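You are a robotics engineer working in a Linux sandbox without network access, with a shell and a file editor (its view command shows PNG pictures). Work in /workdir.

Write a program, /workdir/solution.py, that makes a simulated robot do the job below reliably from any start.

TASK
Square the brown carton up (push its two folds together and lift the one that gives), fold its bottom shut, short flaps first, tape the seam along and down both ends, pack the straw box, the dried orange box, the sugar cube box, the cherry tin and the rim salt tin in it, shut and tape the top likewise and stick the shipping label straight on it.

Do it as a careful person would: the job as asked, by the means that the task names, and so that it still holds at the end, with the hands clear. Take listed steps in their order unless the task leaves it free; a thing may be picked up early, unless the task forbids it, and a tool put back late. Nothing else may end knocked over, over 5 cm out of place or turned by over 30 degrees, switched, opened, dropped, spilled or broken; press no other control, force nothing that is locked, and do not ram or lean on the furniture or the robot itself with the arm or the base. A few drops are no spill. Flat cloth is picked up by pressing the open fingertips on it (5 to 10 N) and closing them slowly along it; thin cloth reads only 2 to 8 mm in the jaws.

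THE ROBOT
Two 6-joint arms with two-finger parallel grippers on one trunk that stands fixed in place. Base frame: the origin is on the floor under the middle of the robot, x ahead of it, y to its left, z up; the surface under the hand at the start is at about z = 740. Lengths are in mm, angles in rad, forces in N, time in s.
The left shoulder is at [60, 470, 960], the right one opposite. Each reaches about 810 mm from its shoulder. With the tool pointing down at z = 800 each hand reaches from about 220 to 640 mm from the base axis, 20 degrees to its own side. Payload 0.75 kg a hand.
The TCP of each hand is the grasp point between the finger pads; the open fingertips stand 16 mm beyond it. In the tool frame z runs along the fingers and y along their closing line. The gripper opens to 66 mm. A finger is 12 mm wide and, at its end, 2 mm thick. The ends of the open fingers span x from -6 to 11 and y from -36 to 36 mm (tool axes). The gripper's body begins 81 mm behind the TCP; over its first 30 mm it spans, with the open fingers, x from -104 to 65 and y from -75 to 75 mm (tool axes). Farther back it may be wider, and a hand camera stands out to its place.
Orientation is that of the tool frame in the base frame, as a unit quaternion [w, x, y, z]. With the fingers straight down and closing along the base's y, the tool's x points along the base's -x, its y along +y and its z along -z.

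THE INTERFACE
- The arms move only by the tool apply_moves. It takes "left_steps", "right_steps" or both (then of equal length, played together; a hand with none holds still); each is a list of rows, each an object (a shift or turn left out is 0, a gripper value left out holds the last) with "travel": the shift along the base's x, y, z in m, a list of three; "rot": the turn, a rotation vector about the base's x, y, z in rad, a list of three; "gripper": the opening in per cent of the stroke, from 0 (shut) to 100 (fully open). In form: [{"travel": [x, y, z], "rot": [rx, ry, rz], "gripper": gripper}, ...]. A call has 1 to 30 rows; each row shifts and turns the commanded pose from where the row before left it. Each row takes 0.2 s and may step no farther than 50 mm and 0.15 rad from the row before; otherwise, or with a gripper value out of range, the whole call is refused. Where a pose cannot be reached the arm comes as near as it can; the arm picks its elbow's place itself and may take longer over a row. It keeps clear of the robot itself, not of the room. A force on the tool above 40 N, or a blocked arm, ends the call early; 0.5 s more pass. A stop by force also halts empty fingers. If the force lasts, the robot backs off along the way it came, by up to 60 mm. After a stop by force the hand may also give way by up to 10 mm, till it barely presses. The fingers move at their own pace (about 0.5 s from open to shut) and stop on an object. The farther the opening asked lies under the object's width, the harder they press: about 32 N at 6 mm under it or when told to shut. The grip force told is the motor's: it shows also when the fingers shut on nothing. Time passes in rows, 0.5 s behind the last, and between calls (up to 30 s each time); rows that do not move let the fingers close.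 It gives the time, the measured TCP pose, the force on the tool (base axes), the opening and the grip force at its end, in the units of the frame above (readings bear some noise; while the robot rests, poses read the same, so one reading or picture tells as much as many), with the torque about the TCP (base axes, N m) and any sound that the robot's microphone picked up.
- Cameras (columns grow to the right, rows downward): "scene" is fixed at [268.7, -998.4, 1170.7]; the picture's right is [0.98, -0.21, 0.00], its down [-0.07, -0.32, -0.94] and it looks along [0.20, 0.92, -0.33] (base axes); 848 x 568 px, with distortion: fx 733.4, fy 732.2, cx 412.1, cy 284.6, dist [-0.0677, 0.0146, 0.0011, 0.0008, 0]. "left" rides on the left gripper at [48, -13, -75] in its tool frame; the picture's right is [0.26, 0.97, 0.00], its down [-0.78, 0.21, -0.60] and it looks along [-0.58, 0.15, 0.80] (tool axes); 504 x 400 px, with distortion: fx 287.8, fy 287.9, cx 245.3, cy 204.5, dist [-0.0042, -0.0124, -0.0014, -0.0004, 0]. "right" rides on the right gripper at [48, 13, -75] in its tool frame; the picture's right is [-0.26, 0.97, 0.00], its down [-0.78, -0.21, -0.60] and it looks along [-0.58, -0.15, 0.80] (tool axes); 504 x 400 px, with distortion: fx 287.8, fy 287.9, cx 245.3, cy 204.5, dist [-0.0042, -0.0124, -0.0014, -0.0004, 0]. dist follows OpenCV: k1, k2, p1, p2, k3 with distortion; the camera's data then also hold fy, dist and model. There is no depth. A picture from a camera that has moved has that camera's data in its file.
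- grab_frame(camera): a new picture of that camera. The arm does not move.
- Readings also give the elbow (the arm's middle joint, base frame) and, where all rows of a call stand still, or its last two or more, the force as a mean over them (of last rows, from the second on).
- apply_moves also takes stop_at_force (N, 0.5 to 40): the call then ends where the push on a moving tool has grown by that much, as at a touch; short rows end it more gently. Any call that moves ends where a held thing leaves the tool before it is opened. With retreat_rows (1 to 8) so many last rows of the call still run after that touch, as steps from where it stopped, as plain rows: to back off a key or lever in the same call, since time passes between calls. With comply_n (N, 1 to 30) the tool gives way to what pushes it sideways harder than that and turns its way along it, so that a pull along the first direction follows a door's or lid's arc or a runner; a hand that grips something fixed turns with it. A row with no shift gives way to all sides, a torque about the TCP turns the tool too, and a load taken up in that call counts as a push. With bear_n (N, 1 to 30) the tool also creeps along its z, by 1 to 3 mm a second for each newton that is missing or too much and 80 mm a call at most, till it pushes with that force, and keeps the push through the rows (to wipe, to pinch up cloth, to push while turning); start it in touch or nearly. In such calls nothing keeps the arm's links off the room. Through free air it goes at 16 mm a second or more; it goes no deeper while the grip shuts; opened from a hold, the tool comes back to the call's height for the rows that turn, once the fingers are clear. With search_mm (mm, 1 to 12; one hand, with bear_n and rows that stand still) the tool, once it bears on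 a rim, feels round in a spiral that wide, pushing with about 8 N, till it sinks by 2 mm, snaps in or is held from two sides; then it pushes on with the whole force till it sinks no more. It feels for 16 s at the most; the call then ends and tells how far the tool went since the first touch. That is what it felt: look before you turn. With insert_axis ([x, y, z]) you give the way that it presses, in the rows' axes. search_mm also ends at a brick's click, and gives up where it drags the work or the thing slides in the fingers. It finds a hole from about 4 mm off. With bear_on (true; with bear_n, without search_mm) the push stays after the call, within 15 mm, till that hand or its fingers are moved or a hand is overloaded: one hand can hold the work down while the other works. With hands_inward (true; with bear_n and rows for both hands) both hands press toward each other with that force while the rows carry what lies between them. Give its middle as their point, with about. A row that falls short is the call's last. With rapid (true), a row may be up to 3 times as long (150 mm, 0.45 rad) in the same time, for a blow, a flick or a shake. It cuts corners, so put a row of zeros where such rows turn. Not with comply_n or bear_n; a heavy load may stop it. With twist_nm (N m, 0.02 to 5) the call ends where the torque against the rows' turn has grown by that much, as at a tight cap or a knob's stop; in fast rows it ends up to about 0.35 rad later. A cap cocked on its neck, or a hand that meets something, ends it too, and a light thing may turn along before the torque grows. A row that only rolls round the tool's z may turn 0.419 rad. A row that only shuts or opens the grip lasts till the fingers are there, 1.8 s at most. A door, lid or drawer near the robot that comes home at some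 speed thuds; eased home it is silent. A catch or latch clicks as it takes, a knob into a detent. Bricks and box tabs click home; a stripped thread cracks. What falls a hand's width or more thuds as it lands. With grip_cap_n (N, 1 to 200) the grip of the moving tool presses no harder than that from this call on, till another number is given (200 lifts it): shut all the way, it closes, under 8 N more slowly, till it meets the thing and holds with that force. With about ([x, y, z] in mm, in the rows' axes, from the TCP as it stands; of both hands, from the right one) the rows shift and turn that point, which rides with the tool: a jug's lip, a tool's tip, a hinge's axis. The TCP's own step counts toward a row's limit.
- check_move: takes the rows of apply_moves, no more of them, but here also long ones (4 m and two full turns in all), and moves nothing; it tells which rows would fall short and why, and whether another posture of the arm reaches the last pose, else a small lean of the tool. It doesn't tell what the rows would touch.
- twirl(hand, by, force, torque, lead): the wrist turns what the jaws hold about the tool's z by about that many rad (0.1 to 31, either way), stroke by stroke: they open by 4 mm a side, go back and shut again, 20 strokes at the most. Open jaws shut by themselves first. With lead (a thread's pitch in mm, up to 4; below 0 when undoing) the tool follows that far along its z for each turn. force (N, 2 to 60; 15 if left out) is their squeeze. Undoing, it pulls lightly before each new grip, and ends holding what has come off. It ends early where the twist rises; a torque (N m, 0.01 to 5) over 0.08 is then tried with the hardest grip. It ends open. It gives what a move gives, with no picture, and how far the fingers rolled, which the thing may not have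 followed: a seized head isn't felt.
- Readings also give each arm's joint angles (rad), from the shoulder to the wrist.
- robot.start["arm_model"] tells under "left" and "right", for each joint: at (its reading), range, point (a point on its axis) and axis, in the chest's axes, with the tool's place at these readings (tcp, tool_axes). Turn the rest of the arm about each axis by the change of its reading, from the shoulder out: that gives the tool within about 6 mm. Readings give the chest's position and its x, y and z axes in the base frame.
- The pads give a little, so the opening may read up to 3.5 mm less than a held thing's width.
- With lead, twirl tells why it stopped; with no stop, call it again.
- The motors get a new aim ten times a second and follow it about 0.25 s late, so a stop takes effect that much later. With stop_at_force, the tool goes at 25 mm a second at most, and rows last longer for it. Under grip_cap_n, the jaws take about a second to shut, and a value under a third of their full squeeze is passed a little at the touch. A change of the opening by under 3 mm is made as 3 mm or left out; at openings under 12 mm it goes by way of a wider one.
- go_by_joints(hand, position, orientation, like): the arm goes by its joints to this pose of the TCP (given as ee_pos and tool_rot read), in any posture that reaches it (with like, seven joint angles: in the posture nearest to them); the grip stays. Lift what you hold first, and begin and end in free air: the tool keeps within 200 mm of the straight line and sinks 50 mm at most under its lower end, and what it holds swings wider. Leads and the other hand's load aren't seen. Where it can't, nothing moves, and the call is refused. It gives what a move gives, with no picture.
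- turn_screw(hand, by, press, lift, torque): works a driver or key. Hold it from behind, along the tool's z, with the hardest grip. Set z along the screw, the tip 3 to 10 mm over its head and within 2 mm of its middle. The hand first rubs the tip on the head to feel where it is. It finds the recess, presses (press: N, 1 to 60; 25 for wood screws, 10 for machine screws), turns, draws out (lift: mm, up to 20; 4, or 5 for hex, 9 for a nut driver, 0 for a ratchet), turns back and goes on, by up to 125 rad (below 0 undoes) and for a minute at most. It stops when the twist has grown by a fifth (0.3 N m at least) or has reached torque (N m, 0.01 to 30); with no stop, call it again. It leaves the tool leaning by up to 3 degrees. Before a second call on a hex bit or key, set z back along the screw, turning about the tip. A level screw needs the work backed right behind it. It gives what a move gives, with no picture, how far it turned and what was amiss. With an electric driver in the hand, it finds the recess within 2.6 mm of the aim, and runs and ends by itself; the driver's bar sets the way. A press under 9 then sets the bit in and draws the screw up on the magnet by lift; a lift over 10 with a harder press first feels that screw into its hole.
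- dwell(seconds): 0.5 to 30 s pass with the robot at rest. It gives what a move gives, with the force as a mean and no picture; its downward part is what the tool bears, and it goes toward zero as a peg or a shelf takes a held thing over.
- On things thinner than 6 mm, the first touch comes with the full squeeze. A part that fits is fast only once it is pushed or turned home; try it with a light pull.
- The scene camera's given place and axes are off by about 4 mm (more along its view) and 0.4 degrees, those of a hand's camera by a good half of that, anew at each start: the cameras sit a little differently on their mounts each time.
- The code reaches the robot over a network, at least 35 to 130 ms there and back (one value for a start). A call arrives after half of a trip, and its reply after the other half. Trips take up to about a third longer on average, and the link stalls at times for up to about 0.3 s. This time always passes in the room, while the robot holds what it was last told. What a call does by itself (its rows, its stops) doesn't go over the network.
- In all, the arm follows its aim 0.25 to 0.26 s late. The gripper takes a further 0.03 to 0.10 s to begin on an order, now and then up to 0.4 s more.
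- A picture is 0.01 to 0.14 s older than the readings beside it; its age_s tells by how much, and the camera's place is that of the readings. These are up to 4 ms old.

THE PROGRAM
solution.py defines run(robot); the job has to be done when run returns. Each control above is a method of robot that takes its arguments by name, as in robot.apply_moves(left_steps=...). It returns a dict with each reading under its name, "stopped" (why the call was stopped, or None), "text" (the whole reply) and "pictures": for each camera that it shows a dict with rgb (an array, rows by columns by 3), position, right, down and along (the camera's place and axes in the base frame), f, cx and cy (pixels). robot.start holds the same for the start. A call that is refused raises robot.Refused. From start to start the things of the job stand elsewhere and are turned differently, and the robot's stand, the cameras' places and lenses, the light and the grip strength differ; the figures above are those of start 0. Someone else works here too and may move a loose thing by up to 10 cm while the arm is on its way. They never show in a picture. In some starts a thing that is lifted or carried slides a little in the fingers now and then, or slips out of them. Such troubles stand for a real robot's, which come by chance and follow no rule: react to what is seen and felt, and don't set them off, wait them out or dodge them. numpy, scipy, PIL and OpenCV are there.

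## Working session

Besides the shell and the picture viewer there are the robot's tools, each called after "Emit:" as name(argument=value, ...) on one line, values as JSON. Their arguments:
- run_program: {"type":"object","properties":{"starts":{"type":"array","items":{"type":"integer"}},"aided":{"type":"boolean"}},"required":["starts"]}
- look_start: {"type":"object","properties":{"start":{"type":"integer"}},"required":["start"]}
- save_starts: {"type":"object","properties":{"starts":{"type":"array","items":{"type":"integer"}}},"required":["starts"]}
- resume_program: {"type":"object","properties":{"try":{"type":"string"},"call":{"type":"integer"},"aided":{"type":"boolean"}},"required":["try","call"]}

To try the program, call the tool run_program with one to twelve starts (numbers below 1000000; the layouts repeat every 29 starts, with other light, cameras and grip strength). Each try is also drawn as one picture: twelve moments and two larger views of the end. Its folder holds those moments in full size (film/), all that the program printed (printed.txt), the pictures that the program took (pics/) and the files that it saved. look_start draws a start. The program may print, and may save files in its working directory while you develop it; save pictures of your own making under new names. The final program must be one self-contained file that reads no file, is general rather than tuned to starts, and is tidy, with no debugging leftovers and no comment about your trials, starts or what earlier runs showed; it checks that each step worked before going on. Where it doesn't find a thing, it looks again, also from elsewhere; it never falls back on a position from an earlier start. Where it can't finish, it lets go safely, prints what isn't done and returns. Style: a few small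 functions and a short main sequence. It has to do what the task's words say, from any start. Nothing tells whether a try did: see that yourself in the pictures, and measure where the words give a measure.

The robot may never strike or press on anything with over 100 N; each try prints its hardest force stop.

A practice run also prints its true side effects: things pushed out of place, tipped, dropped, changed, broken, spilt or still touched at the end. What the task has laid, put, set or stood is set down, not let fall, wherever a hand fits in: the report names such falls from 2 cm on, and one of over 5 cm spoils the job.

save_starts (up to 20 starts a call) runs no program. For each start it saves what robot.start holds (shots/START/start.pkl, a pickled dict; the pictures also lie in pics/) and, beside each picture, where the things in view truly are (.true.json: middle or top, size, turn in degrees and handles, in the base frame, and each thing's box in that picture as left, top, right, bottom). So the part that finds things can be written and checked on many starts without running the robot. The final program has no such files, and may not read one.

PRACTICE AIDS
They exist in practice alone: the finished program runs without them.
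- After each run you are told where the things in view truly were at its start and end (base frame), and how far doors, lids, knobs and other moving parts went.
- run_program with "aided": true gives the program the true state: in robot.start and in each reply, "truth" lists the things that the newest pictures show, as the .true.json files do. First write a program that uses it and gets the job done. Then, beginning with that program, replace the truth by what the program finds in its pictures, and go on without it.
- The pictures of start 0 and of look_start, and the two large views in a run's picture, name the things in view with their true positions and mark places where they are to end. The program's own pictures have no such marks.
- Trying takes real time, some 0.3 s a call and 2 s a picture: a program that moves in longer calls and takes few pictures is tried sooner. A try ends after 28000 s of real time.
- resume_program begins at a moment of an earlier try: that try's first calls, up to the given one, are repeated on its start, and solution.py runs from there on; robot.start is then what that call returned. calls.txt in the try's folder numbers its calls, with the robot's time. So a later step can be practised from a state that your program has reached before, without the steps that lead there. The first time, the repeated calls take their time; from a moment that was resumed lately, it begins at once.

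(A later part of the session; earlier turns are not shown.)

```bash
cd /workdir; ls; cat core.py
```

```text
__pycache__
cal1.py
cal2.py
cal3.py
cal4.py
cal5.py
cal6.py
cal_006_start0.pkl
cal_006_start3.pkl
cols.py
core.py
dev.py
ex.py
fing.py
lib.py
mont.py
pics
runs
sheet.py
shots
solution.py
start0
v
vis.py
import cv2
import numpy as np
from scipy.ndimage import map_coordinates
from scipy.optimize import least_squares
from scipy.spatial.transform import Rotation

X, Y, Z = np.eye(3)
TABLE = 740.0


class Failed(Exception):
    """A step that could not be done."""


# ---------------------------------------------------------------- geometry

def vec(*values):
    return np.array(values, float)


def unit(v):
    return np.asarray(v, float) / np.linalg.norm(v)


def rot(vector):
    return cv2.Rodrigues(np.asarray(vector, float))[0]


def turn(axis, degrees):
    return rot(unit(axis) * np.radians(degrees))


def rotvec(matrix):
    return Rotation.from_matrix(matrix).as_rotvec()


def cos(degrees):
    return np.cos(np.radians(degrees))


def sin(degrees):
    return np.sin(np.radians(degrees))


def pose(position=(0, 0, 0), axes=np.eye(3)):
    m = np.eye(4)
    m[:3, :3], m[:3, 3] = axes, position
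    return m


def inverse(m):
    return pose(-m[:3, :3].T @ m[:3, 3], m[:3, :3].T)


def apply(m, points):
    return np.asarray(points, float) @ m[:3, :3].T + m[:3, 3]


def shifted(m, by):
    return pose(m[:3, 3] + by, m[:3, :3])


def axes_from(z, x=None, y=None):
    """Axes with the given z and with x (or y) as near as may be to the one given."""
    z = unit(z)
    y = unit(np.cross(z, x)) if x is not None else unit(y - z * (z @ y))
    return np.column_stack([np.cross(y, z), y, z])


def between(a, b, t):
    return pose(a[:3, 3] + (b[:3, 3] - a[:3, 3]) * t, rot(rotvec(b[:3, :3] @ a[:3, :3].T) * t) @ a[:3, :3])


def gap(a, b):
    """Distance (mm) and angle (rad) between two poses."""
    return np.linalg.norm(a[:3, 3] - b[:3, 3]), np.linalg.norm(rotvec(b[:3, :3] @ a[:3, :3].T))


# ---------------------------------------------------------------- the arms

UPPER_ARM, FOREARM, HAND, CRANK = 305.94, 300.0, 199.7, 0.1974
LOW = vec(-3.054, -1.815, 0.035, -3.054, -1.833, -3.054)
HIGH = vec(3.054, 1.222, 3.107, 3.054, 2.199, 3.054)
STROKE = 66.0


class Arm:
    """Kinematics of one arm, the errors of its readings and what it was last told."""

    def __init__(self, name, side):
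        self.name, self.side = name, side
        self.shoulder = vec(60, 470 * side, 960)
        self.camera = pose((48, -13 * side, -75), axes_from((-0.577, 0.154 * side, 0.802), x=(0.257 * side, 0.966, 0)))
        self.offset = np.zeros(6)       # true joint angles less the read ones
        self.mount = np.zeros(6)        # the camera's true place on the hand less the given one
        self.tip = np.zeros(3)          # the fingers' true place on the hand less the given one
        self.trim = np.zeros(6)         # learned part of how far the joints trail
        self.slack = np.zeros(6)        # which way each joint last moved, -1 to 1
        self.read = self.q = self.aim = None

    def chain(self, q):
        """Tool pose, and a point on and the direction of each joint's axis."""
        base = rot(-self.side * q[0] * Z)
        elbow = self.shoulder + base @ rot(Y * (q[1] + CRANK)) @ Z * UPPER_ARM
        fore = base @ rot(Y * (q[1] + q[2]))
        wrist = elbow + fore[:, 2] * FOREARM
        rolled = fore @ rot(-self.side * q[3] * Z)
        tool = rolled @ rot(Y * q[4]) @ rot(-self.side * q[5] * Z)
        points = np.array([self.shoulder, self.shoulder, elbow, wrist, wrist, wrist])
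        axes = np.array([-self.side * Z, base[:, 1], base[:, 1],
                         -self.side * fore[:, 2], rolled[:, 1], -self.side * tool[:, 2]])
        return pose(wrist + tool[:, 2] * HAND, tool), points, axes

    def nominal(self, q):
        return self.chain(q)[0]

    def forward(self, q):
        return self.nominal(q) @ pose(self.tip)

    def solutions(self, tool, margin=0.08):
        """The elbow-up joint angles that give this tool pose, within the joints' ranges."""
        w = apply(tool, -self.tip - Z * HAND) - self.shoulder
        d = np.linalg.norm(w)
        if not 120 < d < UPPER_ARM + FOREARM - 3:
            return []
        heading, slope = np.arctan2(w[1], w[0]), np.arctan2(np.hypot(w[0], w[1]), w[2])
        upper = slope - np.arccos((UPPER_ARM ** 2 + d * d - FOREARM ** 2) / (2 * UPPER_ARM * d)) - CRANK
        fore = slope + np.arccos((FOREARM ** 2 + d * d - UPPER_ARM ** 2) / (2 * FOREARM * d))
        m = (rot(heading * Z) @ rot(fore * Y)).T @ tool[:3, :3]
        found = []
        for s in (1, -1):
            q = vec(-self.side * heading, upper, fore - upper, -self.side * np.arctan2(s * m[1, 2], s * m[0, 2]),
                    s * np.arccos(np.clip(m[2, 2], -1, 1)), -self.side * np.arctan2(s * m[2, 1], -s * m[2, 0]))
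            if (q > LOW + margin).all() and (q < HIGH - margin).all():
                found.append(q)
        return found

    def solve(self, tool, near):
        found = self.solutions(tool)
        if not found:
            raise Failed(f"the {self.name} arm cannot reach {np.round(tool[:3, 3])}")
        return min(found, key=lambda q: np.abs(q - near).sum())

    def weight_torques(self, q):
        """Torque (N m) of the arm's own weight about the shoulder and the elbow."""
        tool, (shoulder, _, elbow, wrist, _, _), axes = self.chain(q)
        ahead = np.cross(axes[1], Z) * 9.81e-3
        hand, fore = wrist + tool[:3, 2] * 75, (elbow + wrist) / 2
        return (ahead @ (0.56 * (elbow - shoulder) + 0.75 * (fore - shoulder) + hand - shoulder),
                ahead @ (0.75 * (fore - elbow) + hand - elbow))

    def true_joints(self, read):
        return read + self.offset + vec(0, np.radians(0.025) * (self.weight_torques(read)[0] - 6), 0, 0, 0, 0)

    def aim_for(self, q, slack):
        """The pose to command so that, after sag and friction, the joints truly stand at q."""
        shoulder, elbow = self.weight_torques(q)
        sag = vec(0, -0.2 * shoulder, -0.055 * elbow, 0, 0, 0)
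        friction = vec(0.17, 0.2 + 0.12 * abs(shoulder), 0.5, 0.2, 0.3, 0.25)
        return self.nominal(2 * q - self.true_joints(q) + np.radians(sag + friction * slack) + self.trim)

    @property
    def goal(self):
        """Where the tool is meant to be."""
        return self.forward(self.q)

    @property
    def tool(self):
        """Where the tool truly is."""
        return self.forward(self.true_joints(self.read))


class Rig:
    """Both arms and the cameras, in true coordinates."""

    def __init__(self, robot):
        self.robot = robot
        self.left, self.right = self.arms = Arm("left", 1), Arm("right", -1)
        self.tones = {}
        self.take(robot.start)
        for arm in self.arms:
            self.resync(arm)

    def take(self, reply):
        if "left_ee_pos" in reply:
            self.reply = reply
            for arm in self.arms:
                arm.read = np.delete(reply[arm.name + "_joint angles"], 2).astype(float)
        return reply

    def call(self, control, **arguments):
        return self.take(getattr(self.robot, control)(**arguments))

    def resync(self, arm):
        arm.q, arm.slack, arm.trim = arm.true_joints(arm.read), np.zeros(6), np.zeros(6)
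        arm.aim = arm.aim_for(arm.q, arm.slack)

    def width(self, arm):
        return self.reply[arm.name + "_grip_width"]

    def force(self, arm):
        return np.array(self.reply[arm.name + "_force"], float)

    def look(self, arm=None):
        """A new picture from a hand's camera, or from the scene's."""
        name = arm.name if arm else "scene"
        view = View(self.call("grab_frame", camera=name)["pictures"][name], arm)
        self.tones.setdefault(name, view.balance(self.tones.get(name)))
        return view

    def play(self, tracks, grips=None, **options):
        """Run through lists of joint angles, one row each. True unless the robot stopped it."""
        count = max(len(track) for track in tracks.values())
        for first in range(0, count, 30):
            steps = {}
            for arm, track in tracks.items():
                rows = steps[arm.name + "_steps"] = []
                for i in range(first, min(first + 30, count)):
                    q = track[min(i, len(track) - 1)]
                    arm.slack = np.clip(arm.slack + (q - arm.q) / 0.004, -1, 1)
                    aim = arm.aim_for(q, arm.slack)
                    distance, angle = gap(arm.aim, aim)
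                    aim = between(arm.aim, aim, min(1, 49.5 / max(distance, 1), 0.149 / max(angle, 0.01)))
                    rows.append({"travel": ((aim[:3, 3] - arm.aim[:3, 3]) / 1000).tolist(),
                                 "rot": rotvec(aim[:3, :3] @ arm.aim[:3, :3].T).tolist()})
                    if grips and arm in grips:
                        rows[-1]["gripper"] = float(np.clip(100 * grips[arm] / STROKE, 0, 100))
                    arm.q, arm.aim = q, aim
            if self.call("apply_moves", **steps, **options)["stopped"]:
                for arm in tracks:
                    self.resync(arm)
                    arm.aim = arm.nominal(arm.read)
                return False
        return True

    def move(self, ways, speed=120, grips=None, **options):
        """Move the tools in straight lines through their lists of poses, in step with each other."""
        tracks = {arm: [arm.q] for arm in ways}
        for poses in zip(*ways.values()):
            starts = [arm.forward(tracks[arm][-1]) for arm in ways]
            longest = max(max(d, 330 * a) for d, a in map(gap, starts, poses))
            count = max(1, int(np.ceil(longest / (0.2 * speed))))
            for arm, start, end in zip(ways, starts, poses):
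                for i in range(count):
                    tracks[arm].append(arm.solve(between(start, end, (i + 1) / count), tracks[arm][-1]))
        return self.play({arm: track[1:] for arm, track in tracks.items()}, grips, **options)

    def go(self, arm, *poses, grip=None, **options):
        return self.move({arm: poses}, grips=None if grip is None else {arm: grip}, **options)

    def swing(self, targets, grips=None, speed=190):
        """Move to the given joint angles through joint space."""
        tracks = {}
        for arm, q in targets.items():
            fine = [arm.forward(arm.q + (q - arm.q) * t) for t in np.linspace(0, 1, 13)]
            longest = 12 * max(max(d, 330 * a) for d, a in map(gap, fine, fine[1:]))
            count = int(max(longest, 200 * np.abs(q - arm.q).max()) / (0.2 * speed)) + 1
            tracks[arm] = [arm.q + (q - arm.q) * (i + 1) / count for i in range(count)]
        return self.play(tracks, grips)

    def grip(self, arm, width, **options):
        return self.play({arm: [arm.q]}, {arm: width}, **options)

    def settle(self, *arms, within=1.2):
        """In free air, take out what the joints still trail."""
        for _ in range(3):
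            late = [arm for arm in arms if gap(arm.tool, arm.goal)[0] > within]
            if not late:
                return
            for arm in late:
                arm.trim = arm.trim + 0.8 * (arm.q - arm.true_joints(arm.read))
            self.play({arm: [arm.q] for arm in late})


# ---------------------------------------------------------------- pictures

CARD_WARMTH = 0.35      # log(red / blue) of the carton, above the table's


class View:
    """A picture, with the true place of the camera that took it."""

    def __init__(self, picture, arm=None):
        self.rgb, self.arm = picture["rgb"], arm
        self.matrix = np.array([[picture["f"], 0, picture["cx"]], [0, picture["fy"], picture["cy"]], [0, 0, 1]])
        self.dist = np.array(picture["dist"], float)
        self.pose = pose(picture["position"], axes_from(picture["along"], x=picture["right"]))
        if arm:
            self.read = arm.read
            self.on_hand = inverse(arm.nominal(arm.read)) @ self.pose
            self.place()
        smooth = cv2.GaussianBlur(self.rgb.astype(np.float32), (0, 0), 0.7) + 4
        red, green, blue = np.log(smooth).transpose(2, 0, 1)
        self.warm, self.green, self.bright = red - blue, green - (red + blue) / 2, smooth.max(2)

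    def place(self):
        """Work out a hand camera's true pose from what is known of its arm's errors."""
        arm = self.arm
        self.mounted = pose(self.on_hand[:3, 3] + arm.mount[:3], rot(arm.mount[3:]) @ self.on_hand[:3, :3])
        self.tool = arm.forward(arm.true_joints(self.read))
        self.pose = self.tool @ self.mounted

    def balance(self, tone=None):
        """Make the colours relative to the table's; without a guess at its tone, find it beside the carton's."""
        grid = np.stack(np.meshgrid(np.arange(280, 660, 5.0), np.arange(-480, 520, 5.0), [TABLE]), -1).reshape(-1, 3)
        warm, green, bright = (self.sample(image, grid) for image in (self.warm, self.green, self.bright))
        lit = (bright > 60) & (np.abs(green) < 0.13)
        if tone is None:
            levels = np.arange(-0.2, 1.0, 0.01)
            table, card = ((np.abs(warm[lit, None] - levels - d) < 0.05).sum(0) for d in (0, CARD_WARMTH))
            tone = vec(levels[np.argmax(table * (card + 0.1 * lit.sum()))], 0.02)
        table = lit & (np.abs(warm - tone[0]) < 0.09)
        if table.sum() > 150:
            tone = vec(np.median(warm[table]), np.median(green[table]))
        self.warm, self.green = self.warm - tone[0], self.green - tone[1]
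        return tone

    def cardboard(self):
        """How much each pixel looks like the carton, and how much like the table."""
        plain = ramp(np.abs(self.green - 0.01), 0.17, 0.1)
        warm = ramp(self.warm, 0.02, CARD_WARMTH - 0.02)
        return (warm * plain * ramp(self.warm, 0.72, 0.58) * ramp(self.bright, 28, 42),
                (1 - warm) * ramp(self.bright, 45, 60))

    def project(self, points, camera=None):
        camera = self.pose if camera is None else camera
        c = (np.asarray(points, float) - camera[:3, 3]) @ camera[:3, :3]
        depth = np.maximum(c[..., 2], 5)
        x, y = c[..., 0] / depth, c[..., 1] / depth
        k1, k2, p1, p2, k3 = self.dist
        r2 = np.minimum(x * x + y * y, 1.6)
        scale = 1 + r2 * (k1 + r2 * (k2 + r2 * k3))
        u = x * scale + 2 * p1 * x * y + p2 * (r2 + 2 * x * x)
        v = y * scale + p1 * (r2 + 2 * y * y) + 2 * p2 * x * y
        return np.stack([u, v], -1) * self.matrix[[0, 1], [0, 1]] + self.matrix[:2, 2]

    def sample(self, image, points, outside=0):
        uv = self.project(points)
        return map_coordinates(image, [uv[..., 1], uv[..., 0]], order=1, cval=outside)

    def on_level(self, pixels, z):
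        flat = cv2.undistortPoints(np.asarray(pixels, float).reshape(-1, 1, 2), self.matrix, self.dist).reshape(-1, 2)
        rays = np.c_[flat, np.ones(len(flat))] @ self.pose[:3, :3].T
        return self.pose[:3, 3] + rays * ((z - self.pose[2, 3]) / rays[:, 2:])


# ---------------------------------------------------------------- fitting shapes to pictures

CUBE = np.array([[i, j, k] for i in (-0.5, 0.5) for j in (-0.5, 0.5) for k in (-0.5, 0.5)])


def block(centre, size, axes=np.eye(3)):
    return np.asarray(centre, float) + (CUBE * size) @ axes.T


def ramp(image, low, high):
    return np.clip((image - low) / (high - low), 0, 1)


def hulls(view, parts, camera=None):
    """The picture of convex parts: their corners' pixels, the order round each, and the mask of all."""
    pixels = view.project(parts, camera)
    rings = [cv2.convexHull(p.astype(np.float32), returnPoints=False)[:, 0] for p in pixels]
    mask = np.zeros(view.bright.shape, np.uint8)
    for p, ring in zip(pixels, rings):
        cv2.fillConvexPoly(mask, np.round(p[ring] * 8).astype(np.int32), 1, shift=3)
    return pixels, rings, cv2.morphologyEx(mask, cv2.MORPH_CLOSE, np.ones((5, 5), np.uint8))


def spots(parts, marks):
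    """Points on edges, each given as part, corner, next corner and share of the way."""
    part, first, second = marks[:, :3].astype(int).T
    return parts[part, first] * (1 - marks[:, 3:]) + parts[part, second] * marks[:, 3:]


def outline(view, parts, camera=None, spacing=6):
    """Marks along the parts' common outline, with their pixels and outward normals."""
    pixels, rings, mask = hulls(view, parts, camera)
    marks, normals = [(0, 0, 0, 0)], [(0, 0)]
    for part, (p, ring) in enumerate(zip(pixels, rings)):
        for i, j in zip(ring, np.roll(ring, -1)):
            edge = p[j] - p[i]
            length = np.linalg.norm(edge)
            if 0.5 * spacing < length < 2000:
                normal = vec(edge[1], -edge[0]) / length
                count = max(1, int(length / spacing))
                marks += [(part, i, j, (k + 0.5) / count) for k in range(count)]
                normals += [normal * np.sign(normal @ (p[i] - p.mean(0)))] * count
    marks, normals = np.array(marks, float)[1:], np.array(normals, float)[1:]
    at = view.project(spots(parts, marks), camera)
    beyond = at + 2 * normals
    keep = map_coordinates(mask, [beyond[:, 1], beyond[:, 0]], order=0, cval=1) == 0
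    return marks[keep], at[keep], normals[keep]


def find_steps(inside, outside, at, normals, reach):
    """Along each normal, the pixel where 'inside' gives way to 'outside', and whether there is one."""
    along = np.arange(-reach - 3, reach + 3.1, 0.5)
    line = at[:, None] + normals[:, None] * along[None, :, None]
    ins, outs = (map_coordinates(image, [line[..., 1], line[..., 0]], order=1) for image in (inside, outside))
    ins, outs = (np.lib.stride_tricks.sliding_window_view(a, 13, axis=1) for a in (ins, outs))
    score = ins[..., :5].mean(2) * outs[..., 8:].mean(2)
    best = np.argmax(score * (1 - 0.2 * np.abs(along[6:-6]) / reach), 1)
    rows = np.arange(len(at))
    share = ins[rows, best] / (ins[rows, best] + outs[rows, best] + 1e-3)
    return score[rows, best] > 0.5, at + normals * (along[best + 6] + (share.sum(1) - 6.5) / 2)[:, None]


def fit(views, build, start, sigma, reaches, colours, spacing=6):
    """Adjust the numbers of a shape, build(numbers), until its outline lies on the pictures' edges.

    Returns the numbers and the share of the outline's visible marks that found their edge."""
    numbers, images = np.array(start, float), [colours(view) for view in views]
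    for reach in reaches:
        parts, matches, seen = build(numbers), [], 0
        for view, (inside, outside) in zip(views, images):
            marks, at, normals = outline(view, parts, spacing=spacing)
            if len(marks):
                found, edge = find_steps(inside, outside, at, normals, reach)
                matches.append((view, marks[found], edge[found], normals[found]))
                seen += (map_coordinates(inside + outside, [at[:, 1], at[:, 0]], order=0) > 0.5).sum()

        def misses(x):
            shape = build(x)
            return np.concatenate([((view.project(spots(shape, marks)) - edge) * normals).sum(1)
                                   for view, marks, edge, normals in matches] + [(x - start) / sigma])

        numbers = least_squares(misses, numbers, loss="soft_l1", f_scale=max(0.5, reach / 8),
                                x_scale=sigma, max_nfev=8).x
    return numbers, (np.abs(misses(numbers)[:-len(numbers)]) < 1.5).sum() / max(seen, 25)


# ---------------------------------------------------------------- the carton's shape

LENGTH, WIDTH, BOARD, FLAP = 240.0, 170.0, 3.6, 86.0
HINGE_HEIGHTS = 51.0, 47.0      # of the long and the short flaps, from the walls' middle


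def carton_parts(square, bottom=(0, 0, 0, 0), top=(0, 0, 0, 0)):
    """Walls and flaps round the carton's middle: x along it, y across it, z to its top.

    square is the angle at the folds; the flaps' angles go front, right, back, left, and 90 is shut."""
    across = vec(-cos(square), sin(square), 0) * WIDTH / 2
    corners = [X * LENGTH / 2 - across, -X * LENGTH / 2 - across, -X * LENGTH / 2 + across, X * LENGTH / 2 + across]
    parts = []
    for i in range(4):
        first, second = corners[i], corners[(i + 1) % 4]
        span, along, height = np.linalg.norm(second - first), unit(second - first), HINGE_HEIGHTS[i % 2]
        inward = vec(along[1], -along[0], 0)
        middle = (first + second - inward * BOARD) / 2
        parts.append(block(middle, (span, BOARD, 2 * height), np.column_stack([along, inward, Z])))
        for end, angle in ((-Z, bottom[i]), (Z, top[i])):
            out, face = end * cos(angle) + inward * sin(angle), inward * cos(angle) - end * sin(angle)
            parts.append(block(middle + end * height + out * FLAP / 2, (span - 4, BOARD, FLAP),
                               np.column_stack([along, face, out])))
    return np.array(parts)


def on_table(x, y, heading, z=0):
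    return pose((x, y, TABLE + z), turn(Z, heading))


LYING = np.column_stack([Y, Z, X])      # the carton on its front wall, its top away from the robot
FLAT = apply(pose(Z * (BOARD + WIDTH / 2 * sin(2)), LYING), carton_parts(2))
FINGERTIPS = np.array([[(x, side * (STROKE / 2 + y), z)
                        for z, xs, ys in ((16, (-1.2, 8.6), (0, 1.5)), (-6, (-7, 12.9), (1, 11.7)))
                        for x in xs for y in ys] for side in (1, -1)])


# ---------------------------------------------------------------- finding the flat carton, and calibrating on it

def find_flat_carton(views):
    """x, y and heading of the rectangle that holds the most cardboard, with the least round it."""
    xs, ys = np.arange(60, 900, 5.0), np.arange(-520, 560, 5.0)
    grid = np.stack([*np.meshgrid(xs, ys, indexing="ij"), np.full((len(xs), len(ys)), TABLE + 10)], -1)
    evidence = np.clip(sum(view.sample(np.subtract(*view.cardboard()), grid) for view in views), -1, 1)
    patch = np.stack([*np.meshgrid(*[np.arange(-280, 281, 5.0)] * 2, indexing="ij"), np.zeros((113, 113))], -1)
    best = (0, None)
    for heading in range(-45, 46, 3):
        local = np.abs(patch @ turn(Z, heading))
        beyond = np.maximum(local[..., 0] - HINGE_HEIGHTS[0] - FLAP, local[..., 1] - (LENGTH + WIDTH) / 2)
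        kernel = (beyond < 0) - 1.0 * ((beyond >= 0) & (beyond < 30))
        score = cv2.filter2D(evidence, -1, kernel / (beyond < 0).sum(), borderType=cv2.BORDER_CONSTANT)
        i, j = np.unravel_index(score.argmax(), score.shape)
        best = max(best, (score[i, j], (xs[i], ys[j], heading)), key=lambda entry: entry[0])
    return np.array(best[1]) if best[0] > 0.6 else None


def fit_fingers(arm, views):
    """Find the camera's place on the hand from where the open fingertips show."""
    for reach in (18, 8, 4, 3):
        matches = []
        for view in views:
            view.place()
            marks, at, normals = outline(view, FINGERTIPS, view.mounted, spacing=4)
            light = ramp(view.bright / np.percentile(view.bright[:150], 70), 0.35, 0.8)
            found, edge = find_steps(1 - light, light, at, normals, reach)
            found &= spots(FINGERTIPS, marks)[:, 2] > -4
            matches.append((view, spots(FINGERTIPS, marks[found]), edge[found], normals[found]))

        def misses(x):
            return np.concatenate([((view.project(points, shifted(view.mounted, x - arm.mount[:3])) - edge) * normals)
                                   .sum(1) for view, points, edge, normals in matches] + [x / 2.5])

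        arm.mount[:3] = least_squares(misses, arm.mount[:3], loss="soft_l1", f_scale=0.5).x


def fit_arms(arms, views, place):
    """Find the errors of the arms' readings, and the flat carton's place, from pictures of it."""
    spread = np.r_[np.radians([1, 0.7, 0.7, 2, 2, 2, 0.25, 0.25, 0.25]), 1.5, 1.5, 1.5]
    sigma, start = np.r_[100, 100, 20, spread, spread], np.r_[place, np.zeros(24)]
    numbers, images = start, [view.cardboard() for view in views]

    def adopt(x):
        for arm, errors in zip(arms, x[3:].reshape(2, -1)):
            arm.offset, arm.mount[3:], arm.tip = np.split(errors, (6, 9))
        for view in views:
            view.place()
        return apply(on_table(*x[:3]), FLAT)

    for reach in (36, 24, 12, 6, 3, 3):
        parts, matches = adopt(numbers), []
        for view, (inside, outside) in zip(views, images):
            marks, at, normals = outline(view, parts, spacing=9)
            found, edge = find_steps(inside, outside, at, normals, reach)
            matches.append((view, marks[found], edge[found], normals[found]))

        def misses(x):
            shape = adopt(x)
            return np.concatenate([((view.project(spots(shape, marks)) - edge) * normals).sum(1)
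                                   for view, marks, edge, normals in matches] + [2 * (x - start) / sigma])

        numbers = least_squares(misses, numbers, loss="soft_l1", f_scale=max(0.5, reach / 8),
                                x_scale=sigma, max_nfev=5).x
    left = np.abs(misses(numbers)[:-len(numbers)])
    return numbers[:3], (left < 1.5).sum() / len(views)


DOWN = turn(Y, 180)


def viewpoint(arm, eye, target, down):
    """The tool pose that puts the camera at eye, with target above the picture's middle."""
    axes = axes_from(np.subtract(target, eye), y=np.asarray(down, float)) @ turn(X, -10)
    return pose(eye, axes) @ inverse(arm.camera)


def parked(arm):
    return arm.solve(pose((290, 440 * arm.side, 1100), turn(Z, -20 * arm.side) @ DOWN), vec(0, 0, 1.5, 0, 1.5, 0))


def park(rig, *arms):
    rig.swing({arm: parked(arm) for arm in arms}, {arm: STROKE for arm in arms})


def varied_postures(arm, target, count):
    """Joint angles that show the target to the arm's camera and differ as much as may be."""
    chance, found = np.random.default_rng(0), []
    for _ in range(1500):
        eye = chance.uniform((220, -60, 1040), (480, 430, 1260)) * (1, arm.side, 1)
        tool = viewpoint(arm, eye, target, turn(Z, chance.uniform(-180, 180)) @ X)
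        if tool[2, 3] > 980 and tool[0, 3] < 500 and tool[2, 2] < -0.3:
            found += [q for q in arm.solutions(tool, 0.35) if q[4] > 0.35 and abs(q[3]) < 1.5 and abs(q[5]) < 2]
    found, chosen = np.array(found), [parked(arm)]
    for _ in range(count):
        apart = np.linalg.norm((found[:, None] - np.array(chosen)) * (3, 3, 2, 1, 1, 0.7), axis=2).min(1)
        chosen.append(found[apart.argmax()])
    return sorted(chosen[1:], key=lambda q: q[5])


def survey(rig):
    """Find the flat carton and calibrate both arms on it. Returns its x, y and heading, and the pictures."""
    park(rig, *rig.arms)
    views, place = [], None
    for across in (0, 150, -150):
        for arm in rig.arms:
            tool = viewpoint(arm, (330, 170 * arm.side + across, 1230), (440, across, TABLE), X)
            for q in arm.solutions(tool)[:1]:
                rig.swing({arm: q})
                views.append(rig.look(arm))
                park(rig, arm)
        place = find_flat_carton(views)
        if place is not None:
            break
    else:
        raise Failed("the flat carton was not found")
    for arm in rig.arms:
        for q in varied_postures(arm, vec(*place[:2], TABLE), 8):
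            rig.swing({arm: q})
            views.append(rig.look(arm))
        park(rig, arm)
        fit_fingers(arm, [view for view in views if view.arm is arm])
    place, matched = fit_arms(rig.arms, views, place)
    if matched < 35:
        raise Failed("the arms could not be calibrated on the carton")
    for arm in rig.arms:
        arm.q = arm.true_joints(arm.q)
    rig.settle(*rig.arms)
    return place, views
```

```bash
cd /workdir; cat dev.py; cat ex.py; cat solution.py; cat mont.py; cat cols.py; ls runs
```

```text
import pickle,sys,os
from core import *
np.set_printoptions(suppress=True,linewidth=200,precision=2)
class DevRig(Rig):
    n=0; verbose=True
    def __init__(s,robot):
        s.truth={}; s.mem={}; s.states={}; super().__init__(robot)
    def take(s,r):
        s.seen=[]
        for t in r.get('truth') or []: s.truth[t['name']]=t; s.seen.append(t['name'])
        return super().take(r)
    def call(s,control,**k):
        r=super().call(control,**k); s.n+=1
        extra=[l for l in r['text'].split('\n') if not l.startswith(('stops so far','left_','right_','time_s','chest','left joints','right joints','pictures','truth'))]
        if extra and control!='grab_frame': print(f'  #{s.n} >>',extra)
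        return r
    def show(s,tag='',*arms):
        for a in arms or s.arms:
            t,g=a.tool,a.goal
            print(f"#{s.n} {tag} {a.name[0]} p{np.round(t[:3,3]).astype(int)} e{np.round(t[:3,3]-g[:3,3],1)} er{np.round(np.degrees(rotvec(t[:3,:3]@g[:3,:3].T)),1)} F{np.round(s.force(a)).astype(int)} w{s.width(a)} q{np.round(a.read,1)}")
    def snap(s,cam='scene',tag=''):
        cam=getattr(cam,'name',cam)
        r=s.call('grab_frame',camera=cam); p=r['pictures'][cam]; name=f'p_{s.n:03d}{tag}_{cam}'
        cv2.imwrite(name+'.png',p['rgb'][:,:,::-1])
        pickle.dump(dict(pic=p,truth=r.get('truth'),r={k:v for k,v in s.reply.items() if k not in('pictures','truth')},arms=s.arms,tones=s.tones),open(name+'.pkl','wb'))
        return p
    def look(s,arm=None,tag=''):
        name=arm.name if arm else 'scene'
        view=View(s.snap(name,tag),arm); s.tones.setdefault(name,view.balance(s.tones.get(name))); return view
    def angles(s,tag=''):
        t=s.truth; c=t.get('brown carton',{}); i=t.get('brown carton inside',{})
        short=lambda k:''.join(w[0] if w not in('back','bottom') else {'back':'k','bottom':'B'}[w] for w in k.split()[2:]).replace('tf','T').replace('Bf','B')
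        print(f'#{s.n} {tag}','front' ,c.get('centre') if 'brown carton' in s.seen else None,c.get('yaw'),c.get('tilt'),'in',i.get('top'),i.get('yaw'),' '.join(f"{short(k)}={t[k]['now']:.0f}" for k in sorted(s.seen) if 'now' in t[k] and 'carton' in k))
    def mark(s,name):
        d={k:v for k,v in s.__dict__.items() if k not in('robot','reply','states')}
        s.states[name]=pickle.dumps(d); pickle.dump(s.states,open('marks.pkl','wb')); print(f'== mark {name} at call {s.n}')
    @classmethod
    def resume(cls,robot,run,name):
        s=cls.__new__(cls); s.states=pickle.load(open(f'/workdir/runs/{run}/marks.pkl','rb'))
        s.__dict__.update(pickle.loads(s.states[name])); s.robot=robot; s.take(robot.start); pickle.dump(s.states,open('marks.pkl','wb')); return s
DOWN=turn(Y,180)
def cal0(rig):
    rig.left.offset=np.radians([0.53,-0.1,0.1,-0.14,-2.0,0.3]); rig.left.mount=vec(3.8,1.4,-3.6,*np.radians([.19,-.43,0]))
    rig.right.offset=np.radians([1.48,0.0,-0.02,-3.08,-1.0,1.97]); rig.right.mount=vec(-1.9,-.2,2.5,*np.radians([-.25,-.15,0]))
    for a in rig.arms: rig.resync(a)
def viewpose(arm,eye,at,down):
    return pose(eye,axes_from(np.array(at,float)-eye,y=np.array(down,float)))@inverse(arm.camera)
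def load(f):
    d=pickle.load(open(f,'rb')); cam=f.split('_')[-1][:-4]
    arm={'left':d['arms'][0],'right':d['arms'][1]}.get(cam); v=View(d['pic'],arm); v.d=d; v.balance(d.get('tones',{}).get(cam)); return v
def ortho(v,frame,ur,vr,s=3,grid=20,gamma=.55):
    """picture of the xy plane of frame; x to the right, y up"""
    u=np.arange(ur[0],ur[1],1/s); w=np.arange(vr[1],vr[0],-1/s); U,V=np.meshgrid(u,w)
    uv=v.project(apply(frame,np.stack([U,V,0*U],-1))).astype(np.float32)
    im=cv2.remap(v.rgb[:,:,::-1],uv[...,0],uv[...,1],cv2.INTER_CUBIC); im=np.clip(255*(im/255.)**gamma,0,255).astype(np.uint8); o=im.copy()
    for a in range(int(np.ceil(ur[0]/grid))*grid,ur[1],grid):
        c=int((a-ur[0])*s); cv2.line(o,(c,0),(c,9999),(0,255,0),1); cv2.putText(im,str(a),(c+2,12),0,.4,(0,255,255),1)
    for a in range(int(np.ceil(vr[0]/grid))*grid,vr[1],grid):
        c=int((vr[1]-a)*s); cv2.line(o,(0,c),(9999,c),(0,255,0),1); cv2.putText(im,str(a),(2,c-2),0,.4,(0,255,255),1)
    return cv2.addWeighted(im,.75,o,.25,0)
from dev import *
def pusher(contact,push,lean):
    """open fingers side by side; their +x edge at the tip touches contact, pushing along push"""
    z=push*sin(lean)-Z*cos(lean)
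    return pose(contact,axes_from(z,x=push))@pose((-8.6,0,-16))
def square(g,F,top=110):
    L,R=g.arms; e=F[:3,1]; c=F[:3,3]
    lf=c+e*205; 
    def lp(th,back=0): 
        lean=np.interp(th,[40,90,130],[12,20,55]); return pusher(lf+e*back+Z*(1.5+10*sin(lean)),-e,lean)
    def rp(th,back=0):
        lean=np.interp(th,[2,30,90,130],[14,25,25,25]); below=np.interp(th,[2,40],[5,22])
        fold=lf-e*(240+170*cos(th)+3.6*sin(th))+Z*(3.6+170*sin(th))
        ramp_=lean-11
        return pusher(fold-Z*below+e*(below*np.tan(np.radians(ramp_))*(th<90)+np.interp(th,[2,40],[6,0])-back),e,lean)
    g.swing({L:L.solve(shifted(lp(2,8),Z*120),L.q),R:R.solve(shifted(rp(2,14),Z*120),R.q)})
    g.move({L:[shifted(lp(2,8),Z*15)],R:[shifted(rp(2,14),Z*15)]}); g.settle(L,R)
    g.move({L:[lp(2,8)],R:[rp(2,14)]},speed=50); g.show('down')
    g.move({L:[lp(2)],R:[rp(2)]},speed=25); g.show('press'); g.angles(); g.snap()
    last=2
    for th in(10,25,50,75,90,top):
        ths=np.linspace(last,th,4)[1:]; last=th
        g.move({L:[lp(t) for t in ths],R:[rp(t) for t in ths]},speed=60); g.show(f'th{th}',R); g.angles()
        if th in(25,75,top): g.snap()
    ths=np.linspace(top,80,5)[1:]
    g.move({L:[lp(top) for t in ths],R:[rp(t) for t in ths]},speed=40); g.angles('back')
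    g.call('dwell',seconds=3); g.angles('dwell'); g.snap()
import sys; sys.path.insert(0,'/workdir')
from ex import *
def run(robot):
    g=DevRig(robot); log=[]
    for a in g.arms:
        a.q=parked(a); a.aim=a.aim_for(a.q,a.slack); x,y,z,w=Rotation.from_matrix(a.aim[:3,:3]).as_quat()
        r=g.call('go_by_joints',hand=a.name,position=a.aim[:3,3].tolist(),orientation=[w,x,y,z]); g.show('gbj',a); print(r['time_s'])
    rng=np.random.default_rng(2)
    for seg in range(40):
        tg={}
        for a in g.arms:
            while 1:
                p=vec(rng.uniform(300,560),a.side*rng.uniform(170,500),rng.uniform(900,1100))
                s=[q for q in a.solutions(pose(p,rot(rng.normal(0,.4,3)*[1,1,2])@DOWN),.2) if q[2]>.4 and q[4]>.4 and abs(q[5])<2 and abs(q[3])<1.5]
                if s: break
            tg[a]=s[0]
        q0={a:a.q for a in g.arms}
        for t in [.02,.06,.5,.96,1]:
            g.swing({a:q0[a]+(tg[a]-q0[a])*t for a in g.arms},speed=190 if seg%2 else 70)
            log.append([dict(q=a.q,t=a.true_joints(a.read),slack=a.slack,aim=a.aim,read=a.read,e=a.tool[:3,3]-a.goal[:3,3],k=t,seg=seg) for a in g.arms])
    pickle.dump(log,open('log.pkl','wb'))
import sys,glob,cv2,numpy as np,os
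# mont.py run pattern cols scale
run=sorted(glob.glob(f'/workdir/runs/{sys.argv[1]}*'))[-1] if sys.argv[1]!='last' else sorted(glob.glob('/workdir/runs/*'),key=os.path.getmtime)[-1]
fs=sorted(sum([glob.glob(f'{run}/{p}') for p in sys.argv[2].split(',')],[])); cols=int(sys.argv[3]); H=int(sys.argv[4])
ims=[]
for f in fs:
    im=cv2.imread(f); s=H/im.shape[0]
    im=cv2.resize(im,None,fx=s,fy=s,interpolation=cv2.INTER_CUBIC if s>1 else cv2.INTER_AREA)
    im=np.clip(255*(im/255.)**.75,0,255).astype(np.uint8)
    cv2.putText(im,os.path.basename(f)[:-4],(5,18),0,.6,(0,255,255),2); ims.append(im)
W=max(i.shape[1] for i in ims)
ims=[np.pad(i,((0,H-i.shape[0]),(0,W-i.shape[1]),(0,0))) for i in ims]
while len(ims)%cols: ims.append(ims[0]*0)
cv2.imwrite('/workdir/v/m.png',np.vstack([np.hstack(ims[i:i+cols]) for i in range(0,len(ims),cols)])); print(run,len(fs))
from dev import *
import json,collections
S=collections.defaultdict(list)
def truth(i):
    d={}
    for c in['scene','left','right']:
        for t in json.load(open(f'shots/{i}/pics/000_{c}.true.json'))['things']: d[t['name']]=t
    return d
def views(i):
    s=pickle.load(open(f'shots/{i}/start.pkl','rb')); out=[View(s['pictures']['scene'])]
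    for n,sd in(('left',1),('right',-1)):
        a=Arm(n,sd); a.read=np.delete(s[n+'_joint angles'],2); out.append(View(s['pictures'][n],a))
    return out
if __name__=='__main__':
  for i in range(29):
    d=truth(i); row=[]
    for k,v in enumerate(views(i)):
        P=np.stack(np.meshgrid(np.arange(300,650,6.),np.arange(-450,500,6.),[740.]),-1).reshape(-1,3)
        w,g,b=[v.sample(im,P) for im in(v.warm,v.green,v.bright)]; ok=b>.45*np.percentile(b[b>0],90)
        hist,e=np.histogram(w[ok],np.arange(-.3,1.6,.02)); hs=np.convolve(hist,[1,2,3,2,1],'same'); pk=[j for j in range(1,len(hs)-1) if hs[j]>=hs[j-1] and hs[j]>hs[j+1] and hs[j]>.2*hs.max()]
        row.append(' '.join(f'{e[j]+.01:.2f}({np.median(g[ok&(abs(w-e[j])<.05)]):.2f},{np.median(b[ok&(abs(w-e[j])<.05)]):.0f})' for j in pk))
        tw=e[pk[0]]+.01; tg=np.median(g[ok&(abs(w-tw)<.05)]); tb=np.median(b[ok&(abs(w-tw)<.05)])
        if k==0:
          for n,t in d.items():
            if 'size' in t and 'centre' in t and n.split()[0] in('straw','dried','sugar','cherry','rim','shipping'):
                c=np.array(t['centre']); Q=c+np.random.default_rng(0).uniform(-.3,.3,(200,3))*t['size']@turn(Z,t['yaw']).T
                S[n].append([np.median(v.sample(v.warm,Q))-tw,np.median(v.sample(v.green,Q))-tg,np.median(v.sample(v.bright,Q))/tb])
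    if i%2 or i<9: print(i,' | '.join(row))
  for n,a in S.items(): print(n,np.percentile(a,[15,50,85],0).T.round(2).tolist())
002_start1
004_start0
005_start0
006_start0
006_start3
007_start5
008_start0
009_start0
010_start0
011_start0
```

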